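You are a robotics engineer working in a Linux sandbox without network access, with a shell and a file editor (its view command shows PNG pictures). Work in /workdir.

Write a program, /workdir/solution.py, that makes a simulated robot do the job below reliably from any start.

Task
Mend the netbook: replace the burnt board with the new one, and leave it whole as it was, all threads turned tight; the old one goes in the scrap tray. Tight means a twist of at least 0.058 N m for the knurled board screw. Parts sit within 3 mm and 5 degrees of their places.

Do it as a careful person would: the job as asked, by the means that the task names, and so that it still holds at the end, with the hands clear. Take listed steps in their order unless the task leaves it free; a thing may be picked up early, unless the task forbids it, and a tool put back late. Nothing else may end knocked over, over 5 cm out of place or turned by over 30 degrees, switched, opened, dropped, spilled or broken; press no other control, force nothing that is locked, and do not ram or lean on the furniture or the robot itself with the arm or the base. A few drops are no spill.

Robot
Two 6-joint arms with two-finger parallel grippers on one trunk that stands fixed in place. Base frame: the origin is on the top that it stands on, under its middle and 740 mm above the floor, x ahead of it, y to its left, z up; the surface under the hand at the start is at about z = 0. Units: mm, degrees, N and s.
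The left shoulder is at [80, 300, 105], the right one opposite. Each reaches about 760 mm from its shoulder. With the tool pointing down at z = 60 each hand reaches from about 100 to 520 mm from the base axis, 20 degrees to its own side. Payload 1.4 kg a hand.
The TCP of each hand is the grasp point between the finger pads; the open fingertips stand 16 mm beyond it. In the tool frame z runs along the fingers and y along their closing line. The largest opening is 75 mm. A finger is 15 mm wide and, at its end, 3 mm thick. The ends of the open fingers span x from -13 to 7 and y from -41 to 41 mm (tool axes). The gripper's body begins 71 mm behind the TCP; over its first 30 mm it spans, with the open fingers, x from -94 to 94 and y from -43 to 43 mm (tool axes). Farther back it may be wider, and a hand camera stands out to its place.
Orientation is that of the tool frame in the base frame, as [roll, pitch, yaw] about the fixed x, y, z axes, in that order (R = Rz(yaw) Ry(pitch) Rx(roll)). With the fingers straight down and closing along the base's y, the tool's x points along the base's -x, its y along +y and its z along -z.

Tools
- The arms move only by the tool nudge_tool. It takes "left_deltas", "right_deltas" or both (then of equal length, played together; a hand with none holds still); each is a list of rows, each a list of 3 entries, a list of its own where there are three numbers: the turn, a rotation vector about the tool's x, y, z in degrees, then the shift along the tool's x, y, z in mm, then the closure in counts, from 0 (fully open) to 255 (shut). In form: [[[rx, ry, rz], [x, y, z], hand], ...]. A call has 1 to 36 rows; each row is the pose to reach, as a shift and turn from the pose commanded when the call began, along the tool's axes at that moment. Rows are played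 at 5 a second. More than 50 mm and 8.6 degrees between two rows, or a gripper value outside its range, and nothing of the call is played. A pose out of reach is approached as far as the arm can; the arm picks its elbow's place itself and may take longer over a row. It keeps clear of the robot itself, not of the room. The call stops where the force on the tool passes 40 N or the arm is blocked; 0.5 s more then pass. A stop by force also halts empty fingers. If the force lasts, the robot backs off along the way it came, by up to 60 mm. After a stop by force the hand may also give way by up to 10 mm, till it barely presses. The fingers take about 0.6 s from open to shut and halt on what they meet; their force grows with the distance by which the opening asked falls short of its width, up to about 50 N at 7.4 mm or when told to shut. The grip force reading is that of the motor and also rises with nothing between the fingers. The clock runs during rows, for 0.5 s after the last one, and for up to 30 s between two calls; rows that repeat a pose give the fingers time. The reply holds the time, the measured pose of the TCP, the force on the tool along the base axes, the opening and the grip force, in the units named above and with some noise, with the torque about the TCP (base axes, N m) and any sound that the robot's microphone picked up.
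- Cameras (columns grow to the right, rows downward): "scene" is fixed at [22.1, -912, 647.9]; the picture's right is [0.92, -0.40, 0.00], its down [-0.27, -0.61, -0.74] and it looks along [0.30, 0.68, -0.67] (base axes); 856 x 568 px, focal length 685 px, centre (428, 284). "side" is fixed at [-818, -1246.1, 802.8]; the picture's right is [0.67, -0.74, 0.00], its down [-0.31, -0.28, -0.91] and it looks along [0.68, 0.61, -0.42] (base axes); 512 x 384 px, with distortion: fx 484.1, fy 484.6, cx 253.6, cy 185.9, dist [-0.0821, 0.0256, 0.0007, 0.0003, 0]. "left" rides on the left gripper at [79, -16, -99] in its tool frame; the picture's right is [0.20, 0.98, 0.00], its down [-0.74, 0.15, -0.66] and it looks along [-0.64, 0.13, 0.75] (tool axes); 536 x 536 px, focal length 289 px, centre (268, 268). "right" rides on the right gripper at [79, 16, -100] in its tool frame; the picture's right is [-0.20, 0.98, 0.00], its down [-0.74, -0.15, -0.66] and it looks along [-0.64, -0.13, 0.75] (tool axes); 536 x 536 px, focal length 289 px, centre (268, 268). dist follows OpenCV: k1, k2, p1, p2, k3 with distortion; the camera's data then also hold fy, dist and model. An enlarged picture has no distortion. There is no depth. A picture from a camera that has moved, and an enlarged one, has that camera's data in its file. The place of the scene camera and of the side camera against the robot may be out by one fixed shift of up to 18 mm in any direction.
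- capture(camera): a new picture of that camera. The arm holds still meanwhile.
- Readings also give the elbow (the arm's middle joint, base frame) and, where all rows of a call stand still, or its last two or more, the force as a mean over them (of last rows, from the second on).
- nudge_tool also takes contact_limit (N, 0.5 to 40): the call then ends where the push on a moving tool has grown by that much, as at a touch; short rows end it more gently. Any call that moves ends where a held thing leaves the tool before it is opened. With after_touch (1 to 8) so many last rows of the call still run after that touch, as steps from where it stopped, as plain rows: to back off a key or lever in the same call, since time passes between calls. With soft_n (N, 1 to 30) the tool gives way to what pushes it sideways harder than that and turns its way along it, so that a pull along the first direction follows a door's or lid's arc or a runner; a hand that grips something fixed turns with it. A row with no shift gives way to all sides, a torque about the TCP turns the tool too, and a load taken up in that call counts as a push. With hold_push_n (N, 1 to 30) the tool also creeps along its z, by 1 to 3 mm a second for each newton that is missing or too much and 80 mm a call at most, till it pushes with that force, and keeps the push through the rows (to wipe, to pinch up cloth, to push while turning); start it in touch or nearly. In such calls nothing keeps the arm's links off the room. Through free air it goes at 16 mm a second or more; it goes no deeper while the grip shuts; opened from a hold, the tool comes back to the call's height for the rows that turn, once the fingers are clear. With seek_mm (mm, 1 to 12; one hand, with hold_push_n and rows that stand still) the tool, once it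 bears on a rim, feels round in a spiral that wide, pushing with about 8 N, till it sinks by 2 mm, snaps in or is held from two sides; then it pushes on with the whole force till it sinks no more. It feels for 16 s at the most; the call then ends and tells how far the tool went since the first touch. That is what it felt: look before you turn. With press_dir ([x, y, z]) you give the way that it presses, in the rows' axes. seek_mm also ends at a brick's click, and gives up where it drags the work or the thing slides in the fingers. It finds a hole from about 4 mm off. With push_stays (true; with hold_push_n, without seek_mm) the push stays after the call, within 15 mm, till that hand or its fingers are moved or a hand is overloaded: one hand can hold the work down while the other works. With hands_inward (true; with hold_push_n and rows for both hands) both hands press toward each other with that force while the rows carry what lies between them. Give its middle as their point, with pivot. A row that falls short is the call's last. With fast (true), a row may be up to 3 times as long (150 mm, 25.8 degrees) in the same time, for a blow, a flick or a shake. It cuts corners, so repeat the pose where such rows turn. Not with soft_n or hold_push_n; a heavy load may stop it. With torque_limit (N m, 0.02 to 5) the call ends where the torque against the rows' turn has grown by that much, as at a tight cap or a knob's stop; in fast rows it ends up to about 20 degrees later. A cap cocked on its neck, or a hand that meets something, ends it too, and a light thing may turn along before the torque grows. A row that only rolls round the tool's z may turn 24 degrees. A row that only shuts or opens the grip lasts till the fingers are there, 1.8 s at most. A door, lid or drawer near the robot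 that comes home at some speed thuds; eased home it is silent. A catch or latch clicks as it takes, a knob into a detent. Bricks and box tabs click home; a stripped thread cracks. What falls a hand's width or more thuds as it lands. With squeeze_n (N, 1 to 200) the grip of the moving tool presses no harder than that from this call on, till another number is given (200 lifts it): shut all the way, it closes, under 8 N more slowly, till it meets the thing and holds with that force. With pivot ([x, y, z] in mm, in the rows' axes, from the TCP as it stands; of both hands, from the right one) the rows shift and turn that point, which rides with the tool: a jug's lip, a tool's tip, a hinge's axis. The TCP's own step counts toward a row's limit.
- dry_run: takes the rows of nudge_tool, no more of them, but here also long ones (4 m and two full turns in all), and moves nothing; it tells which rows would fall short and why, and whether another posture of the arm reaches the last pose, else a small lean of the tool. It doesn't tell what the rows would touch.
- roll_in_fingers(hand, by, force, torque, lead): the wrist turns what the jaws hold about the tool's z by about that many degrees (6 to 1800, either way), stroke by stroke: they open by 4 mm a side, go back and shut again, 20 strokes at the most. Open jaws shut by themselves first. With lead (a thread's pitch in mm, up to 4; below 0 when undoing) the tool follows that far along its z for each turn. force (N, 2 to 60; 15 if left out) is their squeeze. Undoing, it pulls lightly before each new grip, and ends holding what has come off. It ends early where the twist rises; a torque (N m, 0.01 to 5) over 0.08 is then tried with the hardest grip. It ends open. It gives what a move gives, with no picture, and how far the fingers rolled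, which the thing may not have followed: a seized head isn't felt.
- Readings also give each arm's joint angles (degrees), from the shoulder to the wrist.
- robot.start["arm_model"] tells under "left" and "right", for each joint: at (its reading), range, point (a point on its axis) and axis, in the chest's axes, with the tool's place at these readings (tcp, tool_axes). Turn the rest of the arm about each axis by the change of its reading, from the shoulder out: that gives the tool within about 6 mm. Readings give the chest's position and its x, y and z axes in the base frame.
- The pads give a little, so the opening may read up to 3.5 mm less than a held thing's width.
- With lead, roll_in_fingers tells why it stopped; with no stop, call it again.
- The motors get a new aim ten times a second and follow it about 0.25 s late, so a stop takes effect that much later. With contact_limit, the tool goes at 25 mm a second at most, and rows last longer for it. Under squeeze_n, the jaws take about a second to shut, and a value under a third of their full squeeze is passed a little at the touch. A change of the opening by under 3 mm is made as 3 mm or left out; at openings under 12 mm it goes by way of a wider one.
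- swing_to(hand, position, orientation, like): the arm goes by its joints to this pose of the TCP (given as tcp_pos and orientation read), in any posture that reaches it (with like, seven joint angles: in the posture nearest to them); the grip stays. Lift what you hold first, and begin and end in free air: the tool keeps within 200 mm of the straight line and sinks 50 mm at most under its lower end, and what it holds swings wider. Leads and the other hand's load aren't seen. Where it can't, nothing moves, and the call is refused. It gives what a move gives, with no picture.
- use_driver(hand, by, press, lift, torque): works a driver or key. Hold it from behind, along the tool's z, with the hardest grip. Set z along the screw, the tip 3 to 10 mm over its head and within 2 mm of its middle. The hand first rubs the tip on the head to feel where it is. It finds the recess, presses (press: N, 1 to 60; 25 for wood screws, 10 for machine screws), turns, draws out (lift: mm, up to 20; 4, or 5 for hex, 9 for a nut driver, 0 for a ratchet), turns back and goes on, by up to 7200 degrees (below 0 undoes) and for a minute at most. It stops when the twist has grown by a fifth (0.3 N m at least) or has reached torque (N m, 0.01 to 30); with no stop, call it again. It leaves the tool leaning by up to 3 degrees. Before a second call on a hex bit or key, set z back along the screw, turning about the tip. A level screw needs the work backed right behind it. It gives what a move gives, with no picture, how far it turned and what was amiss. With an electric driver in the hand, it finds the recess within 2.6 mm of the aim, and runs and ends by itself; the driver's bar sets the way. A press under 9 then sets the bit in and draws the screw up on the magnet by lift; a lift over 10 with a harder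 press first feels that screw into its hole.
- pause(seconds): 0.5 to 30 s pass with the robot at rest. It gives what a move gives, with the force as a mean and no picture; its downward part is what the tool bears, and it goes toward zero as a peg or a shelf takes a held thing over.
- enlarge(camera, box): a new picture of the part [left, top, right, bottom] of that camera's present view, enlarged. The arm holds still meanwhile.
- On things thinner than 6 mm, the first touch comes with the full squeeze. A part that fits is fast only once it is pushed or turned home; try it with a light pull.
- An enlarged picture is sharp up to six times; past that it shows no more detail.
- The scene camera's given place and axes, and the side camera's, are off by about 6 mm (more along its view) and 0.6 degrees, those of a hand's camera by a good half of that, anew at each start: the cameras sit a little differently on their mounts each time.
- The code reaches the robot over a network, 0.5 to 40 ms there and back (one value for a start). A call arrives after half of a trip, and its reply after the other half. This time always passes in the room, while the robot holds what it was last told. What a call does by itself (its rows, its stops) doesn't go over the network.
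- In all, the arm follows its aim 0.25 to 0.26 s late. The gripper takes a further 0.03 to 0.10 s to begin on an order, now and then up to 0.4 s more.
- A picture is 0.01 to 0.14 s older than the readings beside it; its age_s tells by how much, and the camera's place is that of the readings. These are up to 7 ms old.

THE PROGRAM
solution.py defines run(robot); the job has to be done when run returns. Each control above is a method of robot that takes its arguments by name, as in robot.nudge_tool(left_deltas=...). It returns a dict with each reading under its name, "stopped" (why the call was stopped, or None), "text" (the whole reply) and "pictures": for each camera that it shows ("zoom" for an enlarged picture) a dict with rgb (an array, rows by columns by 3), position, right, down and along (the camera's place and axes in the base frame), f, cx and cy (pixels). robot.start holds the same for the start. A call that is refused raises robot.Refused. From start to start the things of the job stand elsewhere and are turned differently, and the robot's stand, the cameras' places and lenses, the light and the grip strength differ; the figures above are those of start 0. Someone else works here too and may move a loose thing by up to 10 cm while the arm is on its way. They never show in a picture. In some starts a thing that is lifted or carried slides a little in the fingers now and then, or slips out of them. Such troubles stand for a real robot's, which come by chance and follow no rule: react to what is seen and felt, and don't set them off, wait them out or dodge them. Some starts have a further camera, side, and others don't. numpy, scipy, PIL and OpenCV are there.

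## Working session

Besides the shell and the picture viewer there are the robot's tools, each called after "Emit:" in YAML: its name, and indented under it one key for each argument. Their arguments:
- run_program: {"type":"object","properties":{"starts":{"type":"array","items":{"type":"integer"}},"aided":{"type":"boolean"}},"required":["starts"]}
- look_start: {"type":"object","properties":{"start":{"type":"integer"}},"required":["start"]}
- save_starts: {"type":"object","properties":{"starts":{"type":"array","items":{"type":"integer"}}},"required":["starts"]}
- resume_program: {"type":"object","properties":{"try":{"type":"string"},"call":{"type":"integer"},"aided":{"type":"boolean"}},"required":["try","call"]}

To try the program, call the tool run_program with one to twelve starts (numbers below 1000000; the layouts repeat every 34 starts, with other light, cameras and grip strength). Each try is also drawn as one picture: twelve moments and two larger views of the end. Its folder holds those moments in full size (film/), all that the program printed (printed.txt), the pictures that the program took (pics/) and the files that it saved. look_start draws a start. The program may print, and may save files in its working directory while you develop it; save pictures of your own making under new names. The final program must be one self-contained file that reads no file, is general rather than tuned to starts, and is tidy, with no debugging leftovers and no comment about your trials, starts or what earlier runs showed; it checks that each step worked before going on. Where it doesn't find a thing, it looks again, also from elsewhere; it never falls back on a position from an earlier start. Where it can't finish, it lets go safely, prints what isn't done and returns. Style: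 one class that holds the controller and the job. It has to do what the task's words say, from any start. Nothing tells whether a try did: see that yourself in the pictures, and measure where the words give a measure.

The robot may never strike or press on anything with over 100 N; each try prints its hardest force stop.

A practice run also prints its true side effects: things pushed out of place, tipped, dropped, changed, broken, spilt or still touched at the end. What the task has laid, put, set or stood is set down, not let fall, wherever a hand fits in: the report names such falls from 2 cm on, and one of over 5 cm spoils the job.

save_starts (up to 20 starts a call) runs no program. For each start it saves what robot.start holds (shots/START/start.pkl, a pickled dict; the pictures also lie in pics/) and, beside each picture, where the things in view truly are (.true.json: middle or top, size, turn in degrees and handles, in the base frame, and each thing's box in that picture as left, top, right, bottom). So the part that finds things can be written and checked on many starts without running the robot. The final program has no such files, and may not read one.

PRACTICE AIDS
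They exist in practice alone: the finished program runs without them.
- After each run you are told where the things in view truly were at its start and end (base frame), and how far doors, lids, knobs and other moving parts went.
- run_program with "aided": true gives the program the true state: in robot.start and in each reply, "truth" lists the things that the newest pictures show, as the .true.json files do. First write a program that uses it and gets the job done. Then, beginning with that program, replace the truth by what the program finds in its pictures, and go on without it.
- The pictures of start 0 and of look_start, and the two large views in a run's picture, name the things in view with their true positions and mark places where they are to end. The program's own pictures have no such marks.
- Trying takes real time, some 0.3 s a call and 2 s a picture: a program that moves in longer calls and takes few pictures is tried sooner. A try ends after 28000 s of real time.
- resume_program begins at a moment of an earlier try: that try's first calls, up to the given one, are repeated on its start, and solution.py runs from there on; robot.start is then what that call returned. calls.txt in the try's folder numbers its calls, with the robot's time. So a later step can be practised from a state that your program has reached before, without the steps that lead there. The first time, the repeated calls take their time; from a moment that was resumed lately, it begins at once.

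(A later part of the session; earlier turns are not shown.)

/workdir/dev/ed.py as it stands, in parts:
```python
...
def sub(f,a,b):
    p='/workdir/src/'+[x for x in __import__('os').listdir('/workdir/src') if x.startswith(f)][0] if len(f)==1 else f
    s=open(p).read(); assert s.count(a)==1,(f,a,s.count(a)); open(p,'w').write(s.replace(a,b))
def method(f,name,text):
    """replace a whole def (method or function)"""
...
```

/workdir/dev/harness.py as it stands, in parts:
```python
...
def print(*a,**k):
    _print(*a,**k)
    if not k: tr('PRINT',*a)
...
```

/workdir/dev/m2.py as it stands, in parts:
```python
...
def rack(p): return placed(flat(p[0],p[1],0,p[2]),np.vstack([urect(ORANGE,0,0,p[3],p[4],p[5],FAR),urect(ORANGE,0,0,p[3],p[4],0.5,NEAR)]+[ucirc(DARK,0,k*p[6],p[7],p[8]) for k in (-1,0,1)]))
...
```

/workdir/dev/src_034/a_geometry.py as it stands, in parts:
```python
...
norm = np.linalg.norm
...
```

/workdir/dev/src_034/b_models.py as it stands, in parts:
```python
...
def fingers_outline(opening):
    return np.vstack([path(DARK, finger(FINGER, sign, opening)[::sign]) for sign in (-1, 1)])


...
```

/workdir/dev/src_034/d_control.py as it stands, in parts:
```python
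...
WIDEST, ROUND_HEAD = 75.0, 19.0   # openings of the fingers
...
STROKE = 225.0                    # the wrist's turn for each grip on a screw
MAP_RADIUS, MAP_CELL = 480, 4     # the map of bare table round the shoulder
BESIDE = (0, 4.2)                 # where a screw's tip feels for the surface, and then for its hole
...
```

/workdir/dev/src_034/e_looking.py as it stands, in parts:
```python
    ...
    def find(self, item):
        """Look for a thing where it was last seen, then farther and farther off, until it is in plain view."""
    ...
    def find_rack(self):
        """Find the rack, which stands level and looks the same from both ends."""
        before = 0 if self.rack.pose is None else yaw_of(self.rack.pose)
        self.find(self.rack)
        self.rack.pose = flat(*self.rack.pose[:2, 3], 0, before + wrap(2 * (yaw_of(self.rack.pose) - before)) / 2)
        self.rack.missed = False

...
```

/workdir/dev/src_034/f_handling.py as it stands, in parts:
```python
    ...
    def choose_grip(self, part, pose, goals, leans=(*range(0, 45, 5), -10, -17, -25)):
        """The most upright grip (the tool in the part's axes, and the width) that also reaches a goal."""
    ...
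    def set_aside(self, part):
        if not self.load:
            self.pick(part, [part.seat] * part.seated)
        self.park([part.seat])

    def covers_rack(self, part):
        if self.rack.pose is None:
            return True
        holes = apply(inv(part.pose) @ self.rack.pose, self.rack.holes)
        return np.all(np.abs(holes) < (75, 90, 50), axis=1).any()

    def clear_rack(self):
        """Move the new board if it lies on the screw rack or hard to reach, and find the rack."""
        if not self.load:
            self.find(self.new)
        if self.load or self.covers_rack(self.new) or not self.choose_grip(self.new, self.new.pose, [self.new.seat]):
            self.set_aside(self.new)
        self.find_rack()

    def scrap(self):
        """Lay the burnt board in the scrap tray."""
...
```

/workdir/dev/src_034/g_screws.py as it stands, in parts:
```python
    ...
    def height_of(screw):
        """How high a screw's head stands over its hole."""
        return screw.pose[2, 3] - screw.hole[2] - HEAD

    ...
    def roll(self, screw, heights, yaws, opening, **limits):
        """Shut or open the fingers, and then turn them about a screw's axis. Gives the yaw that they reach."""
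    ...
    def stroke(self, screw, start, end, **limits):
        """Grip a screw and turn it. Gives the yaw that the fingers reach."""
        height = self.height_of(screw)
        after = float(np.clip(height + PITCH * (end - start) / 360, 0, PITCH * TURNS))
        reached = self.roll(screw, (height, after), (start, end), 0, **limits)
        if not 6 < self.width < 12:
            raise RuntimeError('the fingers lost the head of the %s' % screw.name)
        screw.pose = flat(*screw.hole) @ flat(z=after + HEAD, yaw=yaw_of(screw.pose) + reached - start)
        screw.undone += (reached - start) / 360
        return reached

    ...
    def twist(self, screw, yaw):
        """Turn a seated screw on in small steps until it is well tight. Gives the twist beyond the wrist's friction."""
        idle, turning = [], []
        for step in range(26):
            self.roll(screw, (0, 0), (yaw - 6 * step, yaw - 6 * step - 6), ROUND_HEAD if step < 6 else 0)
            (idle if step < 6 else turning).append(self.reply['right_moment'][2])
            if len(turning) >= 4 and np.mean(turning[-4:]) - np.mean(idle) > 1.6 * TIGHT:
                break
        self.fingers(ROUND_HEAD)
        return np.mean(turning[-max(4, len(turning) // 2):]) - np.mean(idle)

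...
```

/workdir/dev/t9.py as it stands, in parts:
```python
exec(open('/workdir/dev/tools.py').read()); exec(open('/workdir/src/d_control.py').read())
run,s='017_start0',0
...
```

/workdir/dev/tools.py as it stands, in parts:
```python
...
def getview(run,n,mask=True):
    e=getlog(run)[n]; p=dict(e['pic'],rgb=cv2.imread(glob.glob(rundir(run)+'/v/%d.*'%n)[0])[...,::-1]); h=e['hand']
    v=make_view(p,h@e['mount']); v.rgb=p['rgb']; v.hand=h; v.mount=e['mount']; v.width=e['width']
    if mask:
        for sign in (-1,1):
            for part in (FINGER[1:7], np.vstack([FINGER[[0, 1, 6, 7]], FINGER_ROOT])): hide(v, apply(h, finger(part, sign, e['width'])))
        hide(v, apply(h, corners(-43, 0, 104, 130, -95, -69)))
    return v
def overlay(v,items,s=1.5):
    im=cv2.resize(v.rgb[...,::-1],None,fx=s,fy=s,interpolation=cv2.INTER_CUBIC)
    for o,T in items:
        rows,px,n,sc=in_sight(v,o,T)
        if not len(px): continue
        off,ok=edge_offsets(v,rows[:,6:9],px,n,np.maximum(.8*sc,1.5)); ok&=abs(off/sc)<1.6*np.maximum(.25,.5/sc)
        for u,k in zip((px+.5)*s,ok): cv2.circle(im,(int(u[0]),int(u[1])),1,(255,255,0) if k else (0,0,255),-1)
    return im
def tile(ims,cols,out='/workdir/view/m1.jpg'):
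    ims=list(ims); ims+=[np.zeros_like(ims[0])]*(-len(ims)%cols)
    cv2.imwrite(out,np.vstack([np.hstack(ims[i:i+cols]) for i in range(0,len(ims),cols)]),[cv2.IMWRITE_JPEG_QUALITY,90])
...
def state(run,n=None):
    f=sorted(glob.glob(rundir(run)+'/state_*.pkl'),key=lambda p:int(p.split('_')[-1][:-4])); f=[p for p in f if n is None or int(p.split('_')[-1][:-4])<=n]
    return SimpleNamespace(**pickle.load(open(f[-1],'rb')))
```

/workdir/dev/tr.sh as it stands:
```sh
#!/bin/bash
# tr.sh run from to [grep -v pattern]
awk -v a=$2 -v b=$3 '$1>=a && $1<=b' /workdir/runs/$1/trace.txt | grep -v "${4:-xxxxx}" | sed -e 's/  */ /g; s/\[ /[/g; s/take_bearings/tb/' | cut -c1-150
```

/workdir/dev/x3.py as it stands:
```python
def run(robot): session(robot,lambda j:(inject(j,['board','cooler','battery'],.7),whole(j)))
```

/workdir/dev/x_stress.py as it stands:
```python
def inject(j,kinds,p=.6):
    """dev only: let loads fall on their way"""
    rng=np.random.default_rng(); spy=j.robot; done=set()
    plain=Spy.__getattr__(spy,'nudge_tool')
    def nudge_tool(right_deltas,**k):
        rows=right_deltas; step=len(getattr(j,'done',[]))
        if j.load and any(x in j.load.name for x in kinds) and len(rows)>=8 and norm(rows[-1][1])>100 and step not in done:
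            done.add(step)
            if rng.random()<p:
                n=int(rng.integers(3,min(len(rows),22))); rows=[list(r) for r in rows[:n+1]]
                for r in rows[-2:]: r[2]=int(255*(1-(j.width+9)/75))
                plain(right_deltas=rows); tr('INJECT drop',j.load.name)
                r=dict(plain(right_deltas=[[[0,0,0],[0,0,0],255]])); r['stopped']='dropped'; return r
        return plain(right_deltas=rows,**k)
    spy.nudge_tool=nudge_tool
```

```bash
cd /workdir; dev/tr.sh 035_start25 699 757 | grep -v "tb 3" ; dev/tr.sh 035_start25 796 860 | grep -v "tb 3" | cut -c1-110; cat dev/tools.py
```

```text
699 lift_screw False
699 ## checkpoint after setting the second screw t 773.7
699 ==== tightening the second screw
701 travel [71.77 100.87 55.74 0. 131.28] miss [0.08 0.46 1.94] lag [-0.1 0.12 -0.13 -0.13 -0.13 0.15] F [2.7, 2.5, 0.5]
703 tb 400/0.69 [-0.87 0.74 0.98 0.38 -0.26 -0.04] at [70.82 101.13 54.67 0.17 131.21]
703 line_up calls 1 [0.95 -0.26 -2.92 -0.13 0.12 0.08]
704 see_head 56/1.00 56/1.00 [-0.11 -0.06 0.07 -0. -0. 41.75] at [72.12 100.28 31.42 0. 41.75] grip 
706 line_up calls 1 [-0.4 -0.4 0.45 -0.02 -0.01 -0.32]
707 see_head 56/1.00 56/1.00 [0.25 0.18 0.38 0. -0. 0.15] at [72.37 100.46 31.79 0. 41.9 ] grip 
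708 roll [71.94 100.94 35.09 0.62 -92.66] 8.1 56.7 F [-0.9, -0.6, 2.2] Mz 0.08 t 791.9
709 roll [73.07 100.68 33.54 0.24 131.29] 19.1 0.1 F [7.3, 3.0, 1.0] Mz -0.04 t 795.0
712 line_up calls 3 [-0.63 0.36 0.66 0.02 -0.11 0.08]
713 see_head 56/1.00 56/1.00 [-0.13 -0.1 -0.18 -0. -0. 0. ] at [72.1 100.24 31.3 0. 177.96] grip 
714 roll [72.58 100.31 35.75 0.55 -92.57] 8.1 57.0 F [3.8, -0.8, 5.6] Mz 0.06 t 802.5
715 roll [73.7 101.94 32.71 0.12 131.3 ] 19.0 0.1 F [-2.4, -0.3, 0.0] Mz -0.06 t 805.6
718 line_up calls 3 [1.16 0.46 0.72 -0.05 -0.09 -0.28]
719 see_head 56/1.00 56/1.00 [-0.1 -0.06 0.06 0. 0. -1.06] at [72.13 100.28 31.05 0. -46.95] grip 
720 roll [72.05 100.43 34.48 0.56 -92.71] 8.1 57.4 F [3.4, 0.7, 2.8] Mz 0.03 t 813.0
721 roll [72.2 100.52 33.13 0.11 131.25] 19.1 0.2 F [4.9, 3.5, 0.6] Mz -0.02 t 816.0
722 line_up calls 1 [-0.41 -0.02 2.08 0.34 0.16 -0.06]
723 see_head 56/1.00 56/1.00 [0.1 0.07 0.06 -0. -0. -0.92] at [72.33 100.41 30.8 0. 88.13] grip 
724 roll [72.06 100.84 32.88 0.42 -92.4 ] 8.1 57.2 F [3.6, 1.1, 1.5] Mz 0.08 t 823.4
725 roll [72.99 101.59 32.85 0.15 131.16] 19.0 0.3 F [5.8, 3.7, 0.8] Mz -0.04 t 826.1
726 line_up calls 1 [-1.05 -0.82 2.06 -0.15 -0.07 0.11]
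727 see_head 56/1.00 56/1.00 [-0.05 -0.03 -0.03 -0. -0. -0.47] at [72.18 100.31 30.45 0. -136.02] grip 
728 !! None stopped in row 7 (right hand): the torque grew by the amount asked; the commanded pose is now the measured one
728 ?? ['stopped in row 7 (right hand): the torque grew by the amount asked; the commanded pose is now the measured one']
728 roll [71.95 101.93 32.94 0.38 65.95] 8.1 57.2 F [4.7, 2.5, 1.5] Mz -0.05 t 829.3
729 roll [75.33 98.3 32.87 0.69 131.51] 19.0 0.0 F [4.4, 2.1, 1.3] Mz -0.04 t 830.8
732 line_up calls 3 [0.43 -0.75 1.43 -0.13 -0.11 -0.46]
733 see_head 56/1.00 56/1.00 [-0.04 -0.01 0.22 -0. 0. -0.02] at [72.2 100.33 30.36 0. 158.62] grip 
734 roll [72.17 98.52 32.64 0.32 -92.26] 8.1 57.2 F [4.1, -0.8, 2.2] Mz 0.08 t 838.2
735 roll [72.02 105.16 32.29 1.71 131.71] 19.0 0.0 F [0.5, 4.5, 3.5] Mz -0.04 t 841.2
742 line_up calls 7 [-1.12 0.24 -0.53 -0.11 0.09 0.43]
743 see_head 56/1.00 19/0.34 [0.13 0.1 0.25 -0. -0. 2.22] at [72.37 100.44 30.3 0. -62.7 ] grip 
744 roll [72.27 99.91 34.92 0.93 -92.36] 8.1 57.6 F [-1.5, 0.0, 5.0] Mz 0.01 t 850.5
745 roll [71.26 107.64 32.92 2.3 131.85] 18.9 0.1 F [2.4, 7.4, 7.2] Mz -0.11 t 853.7
752 line_up calls 7 [0.72 1.06 1.44 0.14 -0.22 -0.05]
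753 see_head 56/1.00 21/0.38 [0.01 -0. -0.14 -0. -0. 10.12] at [72.25 100.34 29.85 0. 83.78] grip 
754 roll [71.83 99.58 33.6 0.76 -92.51] 8.1 57.5 F [-4.3, -1.4, 0.9] Mz 0.04 t 863.4
755 roll [72.19 110.38 33. 2.82 131.8 ] 18.9 0.0 F [2.9, 6.4, 5.9] Mz -0.05 t 866.3
796 see_head 56/1.00 56/1.00 [0.06 0.08 0.48 -0. -0. -39.02] at [72.29 100.42 28.99 0. -39.02] grip 
798 line_up calls 1 [-0.25 0.14 0.36 -0.72 0.17 -0.36]
799 see_head 56/1.00 56/1.00 [-0.01 0. 0.14 -0. -0. 0.08] at [72.28 100.42 29.12 0. -38.94] grip 
800 roll [72.03 100.13 32.87 0.19 91.35] 8.1 57.6 F [-6.4, -2.3, 1.2] Mz 0.08 t 907.5
801 roll [76.33 97.78 33.11 1.38 131.59] 19.0 0.3 F [5.9, 2.2, 1.1] Mz -0.03 t 908.9
804 line_up calls 3 [0.95 -0.83 0.9 -0.3 -0.5 -0.19]
805 see_head 56/1.00 56/1.00 [0.13 0.08 -0.07 -0. -0. 0.5 ] at [72.36 100.42 29. 0. -78.65] grip 
806 roll [71.84 100.36 32.79 0.34 126.31] 19.0 0.1 F [-4.1, -2.2, 0.4] Mz 0.07 t 910.9
807 roll [71.75 101.25 32.34 0.19 120.47] 19.0 0.1 F [-3.6, -3.0, 1.6] Mz 0.06 t 911.8
808 roll [72.12 101.65 32.37 0.19 114.07] 19.0 0.1 F [-5.9, -3.3, 0.3] Mz 0.05 t 912.8
809 roll [72.3 101.71 32.47 0.34 108.25] 19.0 0.1 F [-6.7, -1.1, 1.1] Mz 0.07 t 913.7
810 roll [72.89 102.37 32.63 0.49 102.24] 19.0 0.1 F [-4.5, -1.4, 1.9] Mz 0.09 t 914.6
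811 roll [73.59 102.11 32.64 0.54 96.3 ] 19.0 0.0 F [2.3, 1.8, 0.7] Mz 0.02 t 915.6
812 roll [73.3 101.84 32.53 0.37 90.48] 8.1 56.6 F [-7.7, -3.3, -0.6] Mz 0.03 t 916.7
813 roll [73.32 102.17 32.76 0.6 84.35] 8.1 56.7 F [-4.9, -2.6, -0.8] Mz 0.05 t 917.6
814 roll [73.79 101.82 32.61 0.6 78.54] 8.1 57.2 F [-0.7, 0.3, 3.0] Mz 0.07 t 918.6
815 roll [74.45 101.8 32.72 0.36 72.41] 8.1 57.0 F [0.0, 0.2, 1.6] Mz 0.05 t 919.5
816 roll [74.54 101.52 32.7 0.67 66.52] 8.1 57.1 F [-5.6, -1.2, 1.4] Mz 0.1 t 920.4
817 roll [75.43 101.66 32.8 0.61 60.5 ] 8.1 57.6 F [2.1, 2.5, 3.4] Mz 0.08 t 921.4
818 roll [75.62 101.27 32.83 0.58 54.69] 8.1 57.0 F [-0.9, 0.2, 2.8] Mz 0.09 t 922.3
819 roll [75.62 101.27 32.76 0.51 48.59] 8.1 56.9 F [-6.3, -2.3, 0.5] Mz 0.07 t 923.2
820 roll [75.84 100.65 32.92 0.75 42.7 ] 8.1 57.3 F [7.3, 3.8, 4.9] Mz 0.11 t 924.3
821 roll [75.76 100.18 32.78 0.65 36.7 ] 8.1 56.9 F [-2.0, 0.5, 2.4] Mz 0.08 t 925.2
822 roll [76.18 100.57 32.83 0.7 30.71] 8.1 56.3 F [6.1, 1.9, 5.0] Mz 0.06 t 926.3
823 roll [75.99 100.3 32.78 0.66 25.02] 8.1 57.0 F [1.2, -0.4, 4.1] Mz 0.07 t 927.3
824 roll [76.33 99.79 32.95 0.62 18.74] 8.1 56.8 F [6.2, 2.3, 4.9] Mz 0.12 t 928.2
825 roll [76.45 99.62 33.1 0.72 12.85] 7.9 57.2 F [9.3, 2.5, 4.5] Mz 0.13 t 929.1
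826 roll [76.26 99.41 33. 0.59 6.77] 7.9 57.0 F [6.7, 2.6, 5.0] Mz 0.06 t 930.1
827 roll [76.17 99.73 32.96 0.53 0.99] 7.9 57.3 F [6.5, 0.2, 4.6] Mz 0.08 t 931.0
828 roll [76.29 99.2 33.1 0.6 -5.29] 7.9 57.5 F [9.7, 2.4, 4.2] Mz 0.1 t 932.1
829 roll [75.9 99.3 33.1 0.79 -11.18] 7.9 57.4 F [8.0, 1.0, 5.8] Mz 0.15 t 933.1
830 roll [76.07 98.78 32.92 0.36 -16.65] 8.1 57.3 F [3.7, -0.1, 4.9] Mz 0.11 t 934.0
831 roll [75.79 98.78 32.8 0.51 -23.24] 8.1 57.0 F [-4.0, -2.3, 1.3] Mz 0.11 t 934.9
832 twist 0.03900000000000001 calls 27 undone -0.10 
833 travel [71.77 100.87 53.7 0. 131.57] miss [-0.75 1.64 0.81] lag [0.21 0.23 -0.17 -0.08 -0.07 0.63] F [1.0,
835 line_up calls 1 [0.05 0.54 -4.26 -0.07 0.35 -0.37]
836 see_head 56/1.00 56/1.00 [0.03 0.06 0.47 -0. -0. -13.44] at [72.27 100.4 28.97 0. -13.44] grip 
840 line_up calls 3 [-0.7 0.25 1.03 -0.03 0.08 -0.12]
841 see_head 56/1.00 56/1.00 [0. 0. -0.02 -0. -0. 0.19] at [72.27 100.41 28.95 0. -13.25] grip 
842 roll [72.5 100.75 32.74 0.08 126.07] 19.0 0.1 F [-5.1, -3.6, -0.3] Mz 0.02 t 946.8
843 roll [72.46 100.74 32.53 0.13 120.16] 19.0 0.0 F [-5.5, -2.8, -1.6] Mz 0.07 t 947.7
844 roll [71.81 100.94 32.78 0.18 114.14] 19.0 0.0 F [5.8, 2.2, 3.8] Mz 0.09 t 948.6
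845 roll [71.5 100.69 32.67 0.13 108.43] 19.0 0.0 F [-5.2, -2.1, 0.6] Mz 0.04 t 949.5
846 roll [71.29 100.95 32.68 0.19 102.21] 19.0 0.0 F [-5.0, -1.7, 0.4] Mz 0.04 t 950.5
847 roll [71.69 101.5 32.75 0.19 96.19] 19.0 0.2 F [0.2, 0.7, 1.8] Mz 0.05 t 951.6
848 roll [72.32 101.09 32.45 0.23 90.97] 8.1 57.0 F [-5.4, -2.7, 0.7] Mz 0.1 t 952.8
849 roll [72.56 101.09 32.46 0.31 85.06] 8.1 57.1 F [-4.7, -0.6, 0.7] Mz 0.13 t 953.7
850 roll [72.61 100.96 32.81 0.3 78.94] 8.1 57.3 F [-5.5, -1.1, -0.5] Mz 0.1 t 954.6
851 roll [72.67 100.82 32.85 0.29 72.72] 8.1 57.1 F [-6.5, -1.9, -1.0] Mz 0.08 t 955.5
852 roll [73.05 100.86 32.66 0.34 66.71] 8.1 57.4 F [-4.9, -0.8, 1.2] Mz 0.08 t 956.5
853 roll [73.23 100.79 32.69 0.33 60.7 ] 8.1 56.8 F [-5.2, -0.9, 1.1] Mz 0.09 t 957.4
854 roll [73.21 100.6 32.64 0.3 54.49] 8.1 56.9 F [-5.9, -0.4, 2.2] Mz 0.1 t 958.4
855 roll [73.29 100.73 32.74 0.28 49.49] 8.1 56.7 F [-7.0, -1.6, -1.3] Mz 0.23 t 959.3
856 roll [73.38 100.62 32.84 0.28 43.99] 7.9 57.3 F [-5.8, -1.6, 2.4] Mz 0.31 t 960.2
857 twist 0.13083333333333333 calls 16 undone -0.10 
857 ## checkpoint after tightening the second screw t 961.2
857 ==== setting the third screw
858 travel [-39.97 294. 48.9 0. 52.67] miss [3.1 1.53 0.36] lag [-0.17 1.6 -2.34 1.11 0.13 0.52] F [0.0, 0.0, 
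860 tb 177/1.00 [-1.15 1.75 -0.45 -0.47 0.35 -0.01] at [-44.21 294.23 48.1 0.22 52.99]
import pickle,json,time,glob,sys
from scipy.optimize import least_squares
for f in sorted(glob.glob('/workdir/src/[abc]_*.py')): exec(open(f).read())
np.set_printoptions(precision=2,suppress=True,linewidth=200)
_logs={}
def rundir(run): return glob.glob('/workdir/runs/%s*'%run)[0] if not glob.glob('/workdir/runs/%s'%run) else '/workdir/runs/%s'%run
def getlog(run):
    if run not in _logs: _logs[run]={e['n']:e for e in pickle.load(open(rundir(run)+'/log.pkl','rb'))}
    return _logs[run]
def getview(run,n,mask=True):
    e=getlog(run)[n]; p=dict(e['pic'],rgb=cv2.imread(glob.glob(rundir(run)+'/v/%d.*'%n)[0])[...,::-1]); h=e['hand']
    v=make_view(p,h@e['mount']); v.rgb=p['rgb']; v.hand=h; v.mount=e['mount']; v.width=e['width']
    if mask:
        for sign in (-1,1):
            for part in (FINGER[1:7], np.vstack([FINGER[[0, 1, 6, 7]], FINGER_ROOT])): hide(v, apply(h, finger(part, sign, e['width'])))
        hide(v, apply(h, corners(-43, 0, 104, 130, -95, -69)))
    return v
def overlay(v,items,s=1.5):
    im=cv2.resize(v.rgb[...,::-1],None,fx=s,fy=s,interpolation=cv2.INTER_CUBIC)
    for o,T in items:
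        rows,px,n,sc=in_sight(v,o,T)
        if not len(px): continue
        off,ok=edge_offsets(v,rows[:,6:9],px,n,np.maximum(.8*sc,1.5)); ok&=abs(off/sc)<1.6*np.maximum(.25,.5/sc)
        for u,k in zip((px+.5)*s,ok): cv2.circle(im,(int(u[0]),int(u[1])),1,(255,255,0) if k else (0,0,255),-1)
    return im
def tile(ims,cols,out='/workdir/view/m1.jpg'):
    ims=list(ims); ims+=[np.zeros_like(ims[0])]*(-len(ims)%cols)
    cv2.imwrite(out,np.vstack([np.hstack(ims[i:i+cols]) for i in range(0,len(ims),cols)]),[cv2.IMWRITE_JPEG_QUALITY,90])
def shape_fit(views,fn,x0,spans=(5,3,2,1,.8),prior=.02):
    """fn(x)->outline with a constant number of rows"""
    x=np.array(x0,float)
    for span in spans:
        O=fn(x); O=np.c_[O,np.arange(len(O))]; M=[]
        for v in views:
            rows,px,n,sc=in_sight(v,O,np.eye(4))
            if len(rows)==0: continue
            off,ok=edge_offsets(v,rows[:,6:9],px,n,np.maximum(span*sc,1.5)); M.append((v,rows[ok,10].astype(int),(px+off[:,None]*n)[ok],n[ok],sc[ok]))
        def res(y):
            P=fn(y)[:,:3]; return np.concatenate([np.sum((project(v,P[i])[0]-e)*n,1)/sc for v,i,e,n,sc in M]+[(y-x0)*prior])
        s=least_squares(res,x,loss='cauchy',f_scale=span/4); x=s.x
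    return x,len(s.fun),float(np.median(abs(s.fun)))
def urect(col,x,y,dx,dy,z,side=ANY,n=20,trim=.08,omit=()):
    O=rectangle(col,0,0,1,1,0,side,trim,(1-2*trim)/n,omit); O[:,:3]=O[:,:3]*[dx,dy,1]+[x,y,z]; return O
def ucirc(col,x,y,r,z,side=ANY):
    O=circle(col,0,0,1,0,side,.3); O[:,:3]=O[:,:3]*r+[x,y,z]; return O
import re
def trace_poses(run,what):
    """(n, pose, hand) for each refit of this thing in a trace"""
    out=[]; hands={}
    for l in open(rundir(run)+'/trace.txt'):
        m=re.match(r'(\d+) +take_bearings .* at \[(.*)\]',l)
        if m: hands[int(m[1])]=np.array(m[2].split(),float)
        m=re.match(r'(\d+) +refit %s .* at \[(.*)\]'%what,l)
        if m: p=np.array(m[2].split(),float); out.append((int(m[1]),flat(*p[:3],p[4]),int(m[1]) not in hands))
    return out
def good_views(run,least=500,lo=0,hi=9999,step=1):
    """views of the netbook with their camera corrected"""
    out=[]; last=None
    for l in open(rundir(run)+'/trace.txt'):
        m=re.match(r'(\d+) +take_bearings (\d+)/\S+ \[.* at \[(.*)\]',l)
        if m and int(m[2])>least and lo<=int(m[1])<=hi:
            p=np.array(m[3].split(),float)
            if last is None or norm(p-last)>12:
                last=p; v=getview(run,int(m[1])); f=fit(v,np.vstack([CASE,placed(BOARD['seat'],BOARD['outline'])]),np.eye(4),(4,2),6,v.hand[:3,3]); v.camera=inv(f.pose)@v.camera; v.n=int(m[1])
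                if f.share>.55: out.append(v)
    return out[::step]
def state(run,n=None):
    f=sorted(glob.glob(rundir(run)+'/state_*.pkl'),key=lambda p:int(p.split('_')[-1][:-4])); f=[p for p in f if n is None or int(p.split('_')[-1][:-4])<=n]
    return SimpleNamespace(**pickle.load(open(f[-1],'rb')))
```

```bash
cd /workdir; python3 - <<'E'
exec(open('dev/tools.py').read())
ims=[getview('035_start25',n).rgb[...,::-1] for n in (722,770,774,778)]
tile(ims,2)
E
```

```text
(no output)
```

View /workdir/view/m1.jpg

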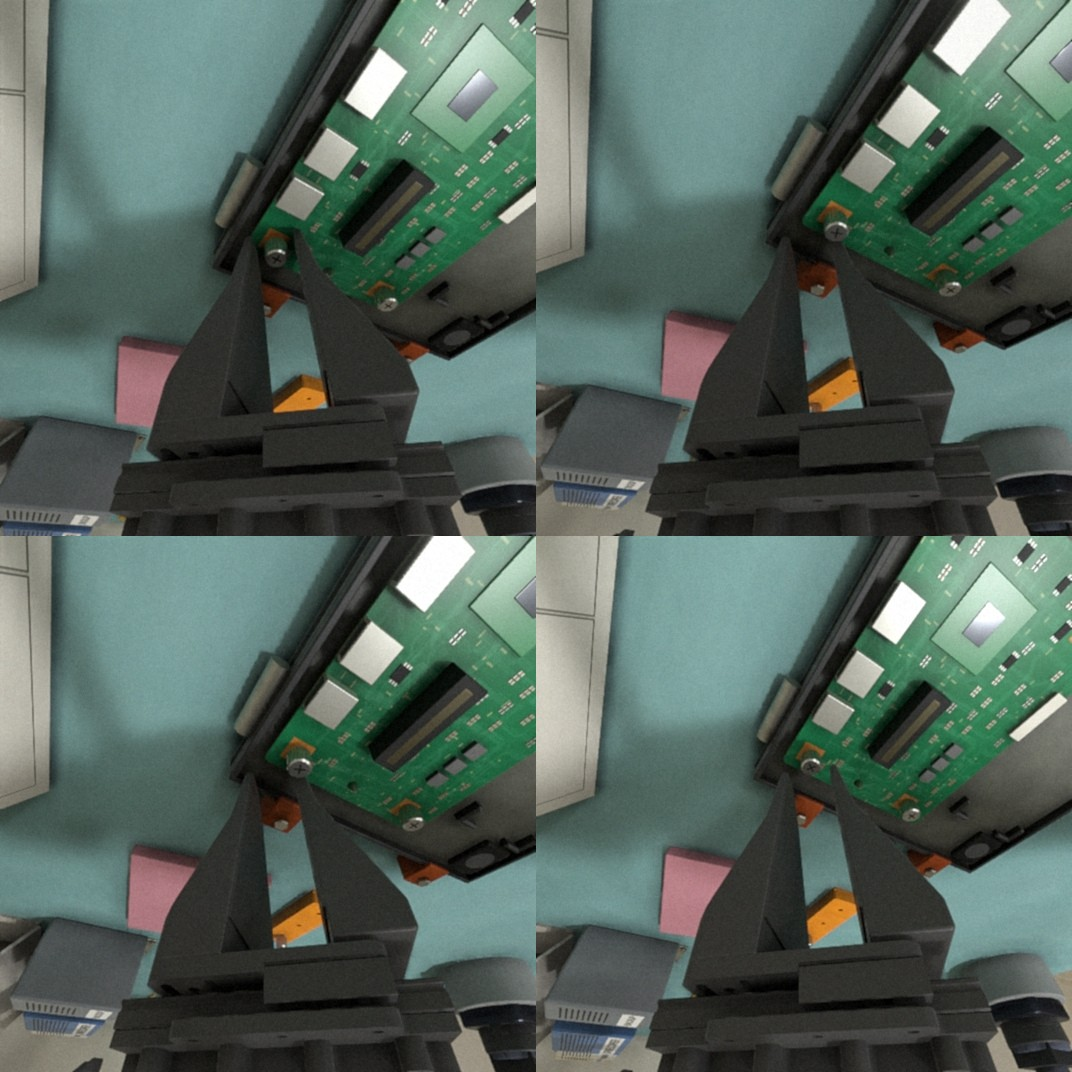

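```bash
cd /workdir; cat > dev/backturn.py <<'E'
import re,glob,sys,numpy as np
np.set_printoptions(precision=2,suppress=True,linewidth=200)
holes=np.array([(5,100),(72,100),(5,-4)])
allr=[]
for pat in sys.argv[1:]:
  for d in sorted(glob.glob('/workdir/runs/%s_*'%pat)):
    rows=[];prev=None
    for l in open(d+'/trace.txt'):
        m=re.match(r'(\d+) +roll \[(.*?)\] (\S+) (\S+) F \[(.*?)\]',l)
        if m:
            p=np.array(m[2].split(),float); w=float(m[3]); F=np.array(m[5].split(','),float)
            if w>15 and prev is not None and abs((p[4]-prev[4]+180)%360-180)>100:
                rows.append((np.linalg.norm(holes-p[:2],axis=1).min(),p[2],F[2],np.linalg.norm(holes-p[:2],axis=1).argmin()))
            prev=p
    if not rows: continue
    r=np.array(rows); allr.append(r)
    if r[:,0].max()>6: print(d[-14:],len(r),'max off %.1f'%r[:,0].max(),'n>6:',(r[:,0]>6).sum(),r[r[:,0]>6][:4].tolist())
r=np.vstack(allr)
for lo in np.arange(31,38,.5):
    k=(r[:,1]>=lo)&(r[:,1]<lo+.5)
    if k.any(): print(lo,k.sum(),np.percentile(r[k,0],[50,90,99]),np.percentile(r[k,2],[50,90]))
E
python3 dev/backturn.py 029 030 032 034 035 | cut -c1-220
```

```text
ns/035_start25 56 max off 13.9 n>6: 4 [[7.675754034620963, 32.92, 7.2, 1.0], [10.381738775368985, 33.0, 5.9, 1.0], [13.657983013607833, 33.19, 8.6, 1.0], [13.875406300357485, 33.14, 6.1, 1.0]]
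31.0 20 [1.19 2.12 2.63] [0.35 1.21]
31.5 110 [1.28 2.2  2.84] [0.1 1.1]
32.0 318 [1.25 2.08 2.77] [0.1 1. ]
32.5 554 [1.35 2.37 3.93] [0.1 0.9]
33.0 590 [1.27 2.22 3.34] [0.1 1. ]
33.5 530 [1.34 2.22 3.43] [0.  0.9]
34.0 389 [1.41 2.43 3.21] [0.2 0.9]
34.5 258 [1.35 2.27 3.28] [0.2 1. ]
35.0 123 [1.22 2.31 3.24] [0.2 0.9]
35.5 60 [1.28 2.21 3.2 ] [0.2  1.01]
36.0 21 [1.65 2.47 3.18] [0.  0.7]
36.5 8 [1.51 2.94 2.97] [0.55 1.26]
37.0 2 [2.2  3.04 3.23] [0.95 1.23]
```

```bash
cd /workdir; dev/tr.sh 035_start25 600 641 | grep -v "tb 3" | cut -c1-110; grep -h calibrate runs/035_start2[3-7]/trace.txt; grep -l crack runs/0*/trace.txt; ls runs/035_start25 | head -50 | tr '\n' ' '
```

```text
600 tb 402/0.71 [0.29 -0.83 -0.16 0. 0.1 -0.22] at [4.05 100.69 32.52 0.02 134.89]
600 line_up calls 1 [0.68 0.41 1.2 0.01 -0.02 0.57]
601 see_head 56/1.00 56/1.00 [-0.79 -0.57 -0.1 -0. -0. -0.12] at [4.45 100.04 29.22 0. -134.87] grip 
602 roll [4.87 100.38 32.25 0.08 -88.99] 8.1 56.7 F [0.7, -1.6, -0.5] Mz 0.04 t 677.8
603 roll [4.06 101.2 32.91 0.09 135.19] 19.0 0.1 F [4.1, 3.4, 0.2] Mz -0.03 t 680.8
604 line_up calls 1 [0.86 -1.12 0.53 0.02 -0.03 -0.01]
605 see_head 56/1.00 56/1.00 [-0.55 -0.4 0.11 -0. -0. 0.74] at [4.69 100.22 29.01 0. 1.42] grip 
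606 roll [4.5 99.69 32.7 0.14 -89.12] 8.1 57.2 F [5.8, 1.9, 0.3] Mz 0.02 t 687.4
607 roll [5.21 101.37 32.39 0.13 135.26] 19.0 0.0 F [3.4, 2.7, 0.9] Mz -0.05 t 690.1
608 line_up calls 1 [-0.57 0.42 0.72 -0. -0.07 0.29]
609 see_head 56/1.00 56/1.00 [-0.55 -0.4 0.04 -0. 0. 0.05] at [4.68 100.21 28.74 0. 136.9 ] grip 
610 roll [4.72 101.04 32.9 0.28 -89.1 ] 8.1 57.0 F [4.7, 1.2, 0.1] Mz 0.05 t 696.2
611 roll [4.18 100.82 33.15 0.07 135.25] 19.0 0.1 F [3.4, 3.2, 0.0] Mz -0.05 t 699.2
612 line_up calls 1 [0.94 -0.27 0.85 0.03 0. 0.07]
613 see_head 56/1.00 56/1.00 [-0.41 -0.3 -0.02 -0. -0. 0.47] at [4.82 100.31 28.41 0. -87.18] grip 
614 roll [4.15 99.95 32.22 0.12 -89.39] 8.1 56.4 F [5.5, 2.2, -1.7] Mz 0.04 t 705.8
615 roll [4.11 100.86 32.35 0.11 135.08] 19.0 0.1 F [2.2, 1.5, 1.4] Mz -0.02 t 708.5
616 line_up calls 1 [0.33 0.82 0.91 0.06 -0.02 0.52]
617 see_head 56/1.00 56/1.00 [-0.51 -0.38 -0.23 -0. -0. -0.62] at [4.72 100.23 28.11 0. 47.35] grip 
618 roll [4.87 100.5 33.24 0.41 -89.32] 8.1 57.0 F [5.5, 1.5, 0.3] Mz 0.07 t 715.2
619 roll [4.38 101.43 33.26 0.05 135.13] 19.0 0.2 F [4.4, 2.8, -0.5] Mz -0.03 t 718.1
620 line_up calls 1 [0.3 -0.29 0.61 -0.03 -0.04 0.35]
621 see_head 56/1.00 56/1.00 [-0.5 -0.41 -0.53 -0. -0. 1.26] at [4.73 100.21 27.82 0. -176.16] grip 
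622 !! None stopped in row 5 (right hand): the torque grew by the amount asked; the commanded pose is now the 
622 ?? ['stopped in row 5 (right hand): the torque grew by the amount asked; the commanded pose is now the mea
622 roll [4.75 101.1 32.61 0.05 74.52] 8.1 57.1 F [1.0, 1.8, -0.1] Mz -0.03 t 721.1
623 roll [6.12 99.57 31.46 0.72 135.74] 19.0 0.0 F [1.5, 0.5, 0.1] Mz -0.06 t 722.6
626 line_up calls 3 [0.92 -0.06 1.49 -0.1 -0.46 -0.32]
627 see_head 56/1.00 56/1.00 [-0.52 -0.43 -0.58 -0. -0. 0.57] at [4.71 100.18 27.76 0. 123.49] grip 
628 roll [4.5 100.18 31.33 0.1 130.13] 19.0 0.1 F [-4.4, -3.2, -0.2] Mz 0.08 t 724.7
629 roll [4.19 100.22 31.32 0.08 124.1 ] 19.0 0.0 F [-3.8, -3.1, -0.8] Mz 0.03 t 725.6
630 roll [5.43 100.7 31.12 0.12 118.29] 19.0 0.1 F [-3.2, -2.4, -0.4] Mz 0.01 t 726.6
631 roll [5.27 100.59 31.2 0.23 111.97] 19.0 0.1 F [-4.4, -1.8, -0.4] Mz 0.06 t 727.6
632 roll [4.86 100.12 31.18 0.06 106.15] 19.0 0.0 F [-5.4, -2.7, -0.8] Mz 0.01 t 728.5
633 roll [5.31 101.42 31.4 0.11 100.12] 19.0 0.1 F [-4.2, -2.9, -0.3] Mz 0.08 t 729.4
634 roll [5.44 100.9 31.33 0.2 94.71] 8.1 57.0 F [-0.6, -0.7, 0.9] Mz 0.12 t 730.6
635 roll [5.47 101.11 31.28 0.09 89.09] 8.1 56.7 F [-3.9, -1.8, -0.6] Mz 0.14 t 731.5
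636 roll [5.19 101.41 31.27 0.11 82.97] 8.1 56.9 F [-4.3, -2.5, -0.3] Mz 0.09 t 732.5
637 roll [5.55 100.96 31.16 0.33 76.64] 8.1 56.8 F [-5.0, -1.6, 0.8] Mz 0.06 t 733.4
638 roll [6.35 100.88 31.16 0.03 70.84] 8.1 57.4 F [-4.5, -2.4, 0.5] Mz 0.17 t 734.3
639 roll [6.32 100.81 31.19 0.3 65.43] 8.1 57.1 F [-5.1, -2.5, 1.5] Mz 0.19 t 735.2
640 roll [6.33 100.72 31.45 0.16 59.42] 8.1 57.2 F [-6.4, -2.1, -0.5] Mz 0.24 t 736.2
641 twist 0.12 calls 14 undone -0.09 
641 ## checkpoint after tightening the first screw t 737.1
641 ==== setting the second screw
2    calibrate_camera 163/0.99 [  75.22   15.26 -100.23]
2    calibrate_camera 166/0.98 [  83.07   19.29 -100.81]
2    calibrate_camera 144/0.88 [ 80.1   13.1  -95.32]
2    calibrate_camera 163/0.96 [  82.38   16.92 -100.97]
2    calibrate_camera 169/1.00 [  86.22   15.36 -102.03]
calls.txt film film.png log.pkl pics printed.txt solution.py state_1063.pkl state_1141.pkl state_1144.pkl state_1145.pkl state_132.pkl state_14.pkl state_203.pkl state_241.pkl state_309.pkl state_354.pkl state_38.pkl state_419.pkl state_42.pkl state_462.pkl state_492.pkl state_521.pkl state_575.pkl state_641.pkl state_699.pkl state_85.pkl state_857.pkl state_921.pkl state_992.pkl trace.txt v 
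```

```bash
cd /workdir; grep calibrate runs/0{26,28,29,30,31,32,34,35}_*/trace.txt | sed -e 's/runs.//; s/.trace.txt//; s/  */ /g' | awk '{split($3,a,"/"); print a[2],$0}' | sort | head -24 | cut -c1-90; python3 - <<'E'
exec(open('dev/tools.py').read())
v=getview('035_start25',2,False); s=state('035_start25',14); v.camera=s.mount
cv2.imwrite('view/m1.jpg',overlay(v,[(fingers_outline(v.width),np.eye(4))],1.6))
E
```

```text
0.72 029_start221:2 calibrate_camera 121/0.72 [ 78.86 16.24 -99.27]
0.81 028_start229:2 calibrate_camera 135/0.81 [ 80.94 14.58 -102.22]
0.83 026_start183:2 calibrate_camera 141/0.83 [ 82.05 20.11 -99.94]
0.83 034_start316:2 calibrate_camera 138/0.83 [ 80.26 16.45 -98.56]
0.84 034_start319:2 calibrate_camera 143/0.84 [ 83.5 17.32 -104.8 ]
0.85 029_start214:2 calibrate_camera 144/0.85 [ 78.47 18. -104.51]
0.86 034_start323:2 calibrate_camera 141/0.86 [ 76.42 15.01 -97.87]
0.87 030_start251:2 calibrate_camera 148/0.87 [ 85.49 15.51 -106.91]
0.88 029_start205:2 calibrate_camera 151/0.88 [ 87.04 19.15 -105.02]
0.88 035_start25:2 calibrate_camera 144/0.88 [ 80.1 13.1 -95.32]
0.89 026_start171:2 calibrate_camera 153/0.89 [ 85.09 20.31 -104.6 ]
0.89 026_start189:2 calibrate_camera 149/0.89 [ 80.53 17.34 -99.36]
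0.89 034_start325:2 calibrate_camera 147/0.89 [ 81.94 17.17 -95.84]
0.89 035_start29:2 calibrate_camera 145/0.89 [ 78.29 15.79 -96.18]
0.90 030_start257:2 calibrate_camera 151/0.90 [ 80.56 18.06 -101.27]
0.91 029_start221:4 calibrate_camera 152/0.91 [ 79.09 15.57 -102.15]
0.91 031_start257:2 calibrate_camera 153/0.91 [ 80.54 18.02 -101.29]
0.91 031_start273:2 calibrate_camera 147/0.91 [ 76.67 16.94 -96.35]
0.91 034_start320:2 calibrate_camera 145/0.91 [ 72.75 15.96 -96.49]
0.91 034_start324:2 calibrate_camera 156/0.91 [ 83.35 20.9 -107.6 ]
0.92 026_start184:2 calibrate_camera 147/0.92 [ 74.67 15.46 -93.55]
0.92 029_start218:2 calibrate_camera 151/0.92 [ 80.66 14.51 -97.58]
0.92 030_start246:2 calibrate_camera 152/0.92 [ 83.04 12.92 -104.93]
0.92 031_start246:2 calibrate_camera 152/0.92 [ 83.04 12.92 -104.93]
```

View /workdir/view/m1.jpg

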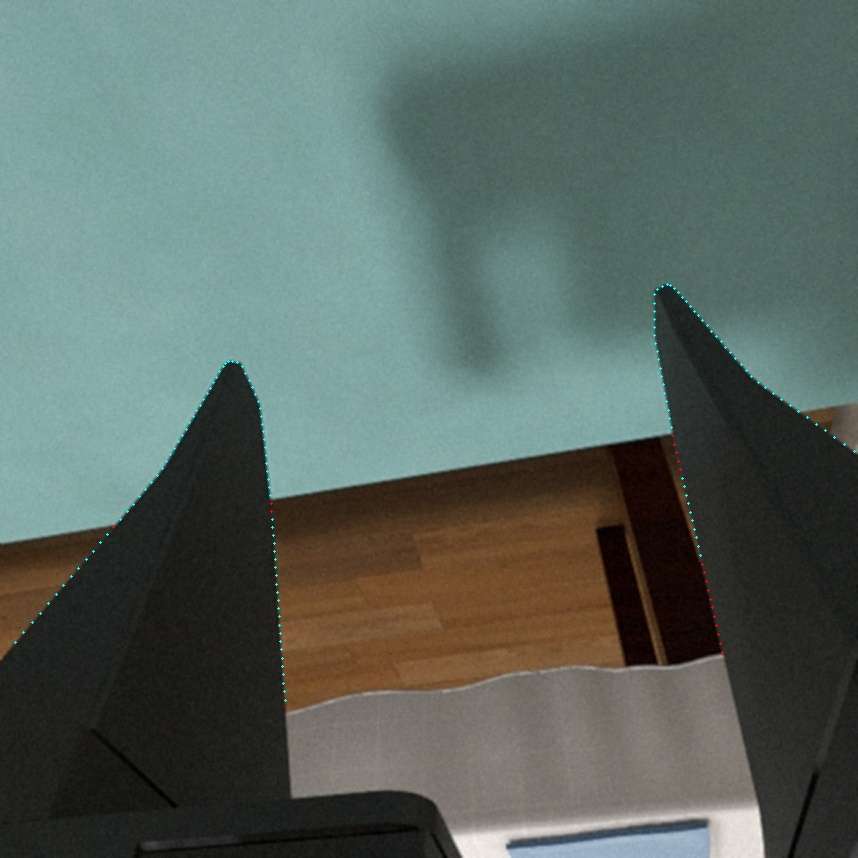

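```bash
cd /workdir; python3 - <<'E'
exec(open('/workdir/dev/ed.py').read())
sub('g','''        height = self.height_of(screw)
        self.roll(screw, (height, height), (reached, start), ROUND_HEAD)''','''        height = max(self.height_of(screw), OFF_BOARD)
        self.roll(screw, (height, height), (reached, start), ROUND_HEAD)''')
sub('g','''            self.roll(screw, (0, 0), (yaw - 6 * step, yaw - 6 * step - 6), ROUND_HEAD if step < 6 else 0)''',
'''            self.roll(screw, [OFF_BOARD] * 2, (yaw - 6 * step, yaw - 6 * step - 6), ROUND_HEAD if step < 6 else 0)''')
sub('d','''MAP_RADIUS, MAP_CELL''','''OFF_BOARD = 2.0                   # turning fingers stay as high as for a screw that stands out this far
MAP_RADIUS, MAP_CELL''') if False else None
s=open('src/d_control.py').read()
s=s.replace('''MAP_RADIUS, MAP_CELL = 480''','''OFF_BOARD = 2.0                   # open fingers turn no lower than for a screw that stands out this far
MAP_RADIUS, MAP_CELL = 480''')
open('src/d_control.py','w').write(s)
method('f','clear_rack','''    def clear_rack(self):
        """Move the new board if it lies on the screw rack or hard to reach, and find the rack."""
        begun = self.grip is not None
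        if not begun:
            self.find(self.new)
        if begun or self.covers_rack(self.new) or not self.choose_grip(self.new, self.new.pose, [self.new.seat]):
            self.set_aside(self.new)
        self.find_rack()
''')
E
grep -n -A12 "def clear_rack" src/f_handling.py; dev/build.sh dev/harness.py dev/x_stress.py dev/x3.py
```

```text
140:    def clear_rack(self):
141-        """Move the new board if it lies on the screw rack or hard to reach, and find the rack."""
142-        begun = self.grip is not None
143-        if not begun:
144-            self.find(self.new)
145-        if begun or self.covers_rack(self.new) or not self.choose_grip(self.new, self.new.pose, [self.new.seat]):
146-            self.set_aside(self.new)
147-        self.find_rack()
148-
149-    def scrap(self):
150-        """Lay the burnt board in the scrap tray."""
151-        if not self.load:
152-            self.find(self.tray)
```

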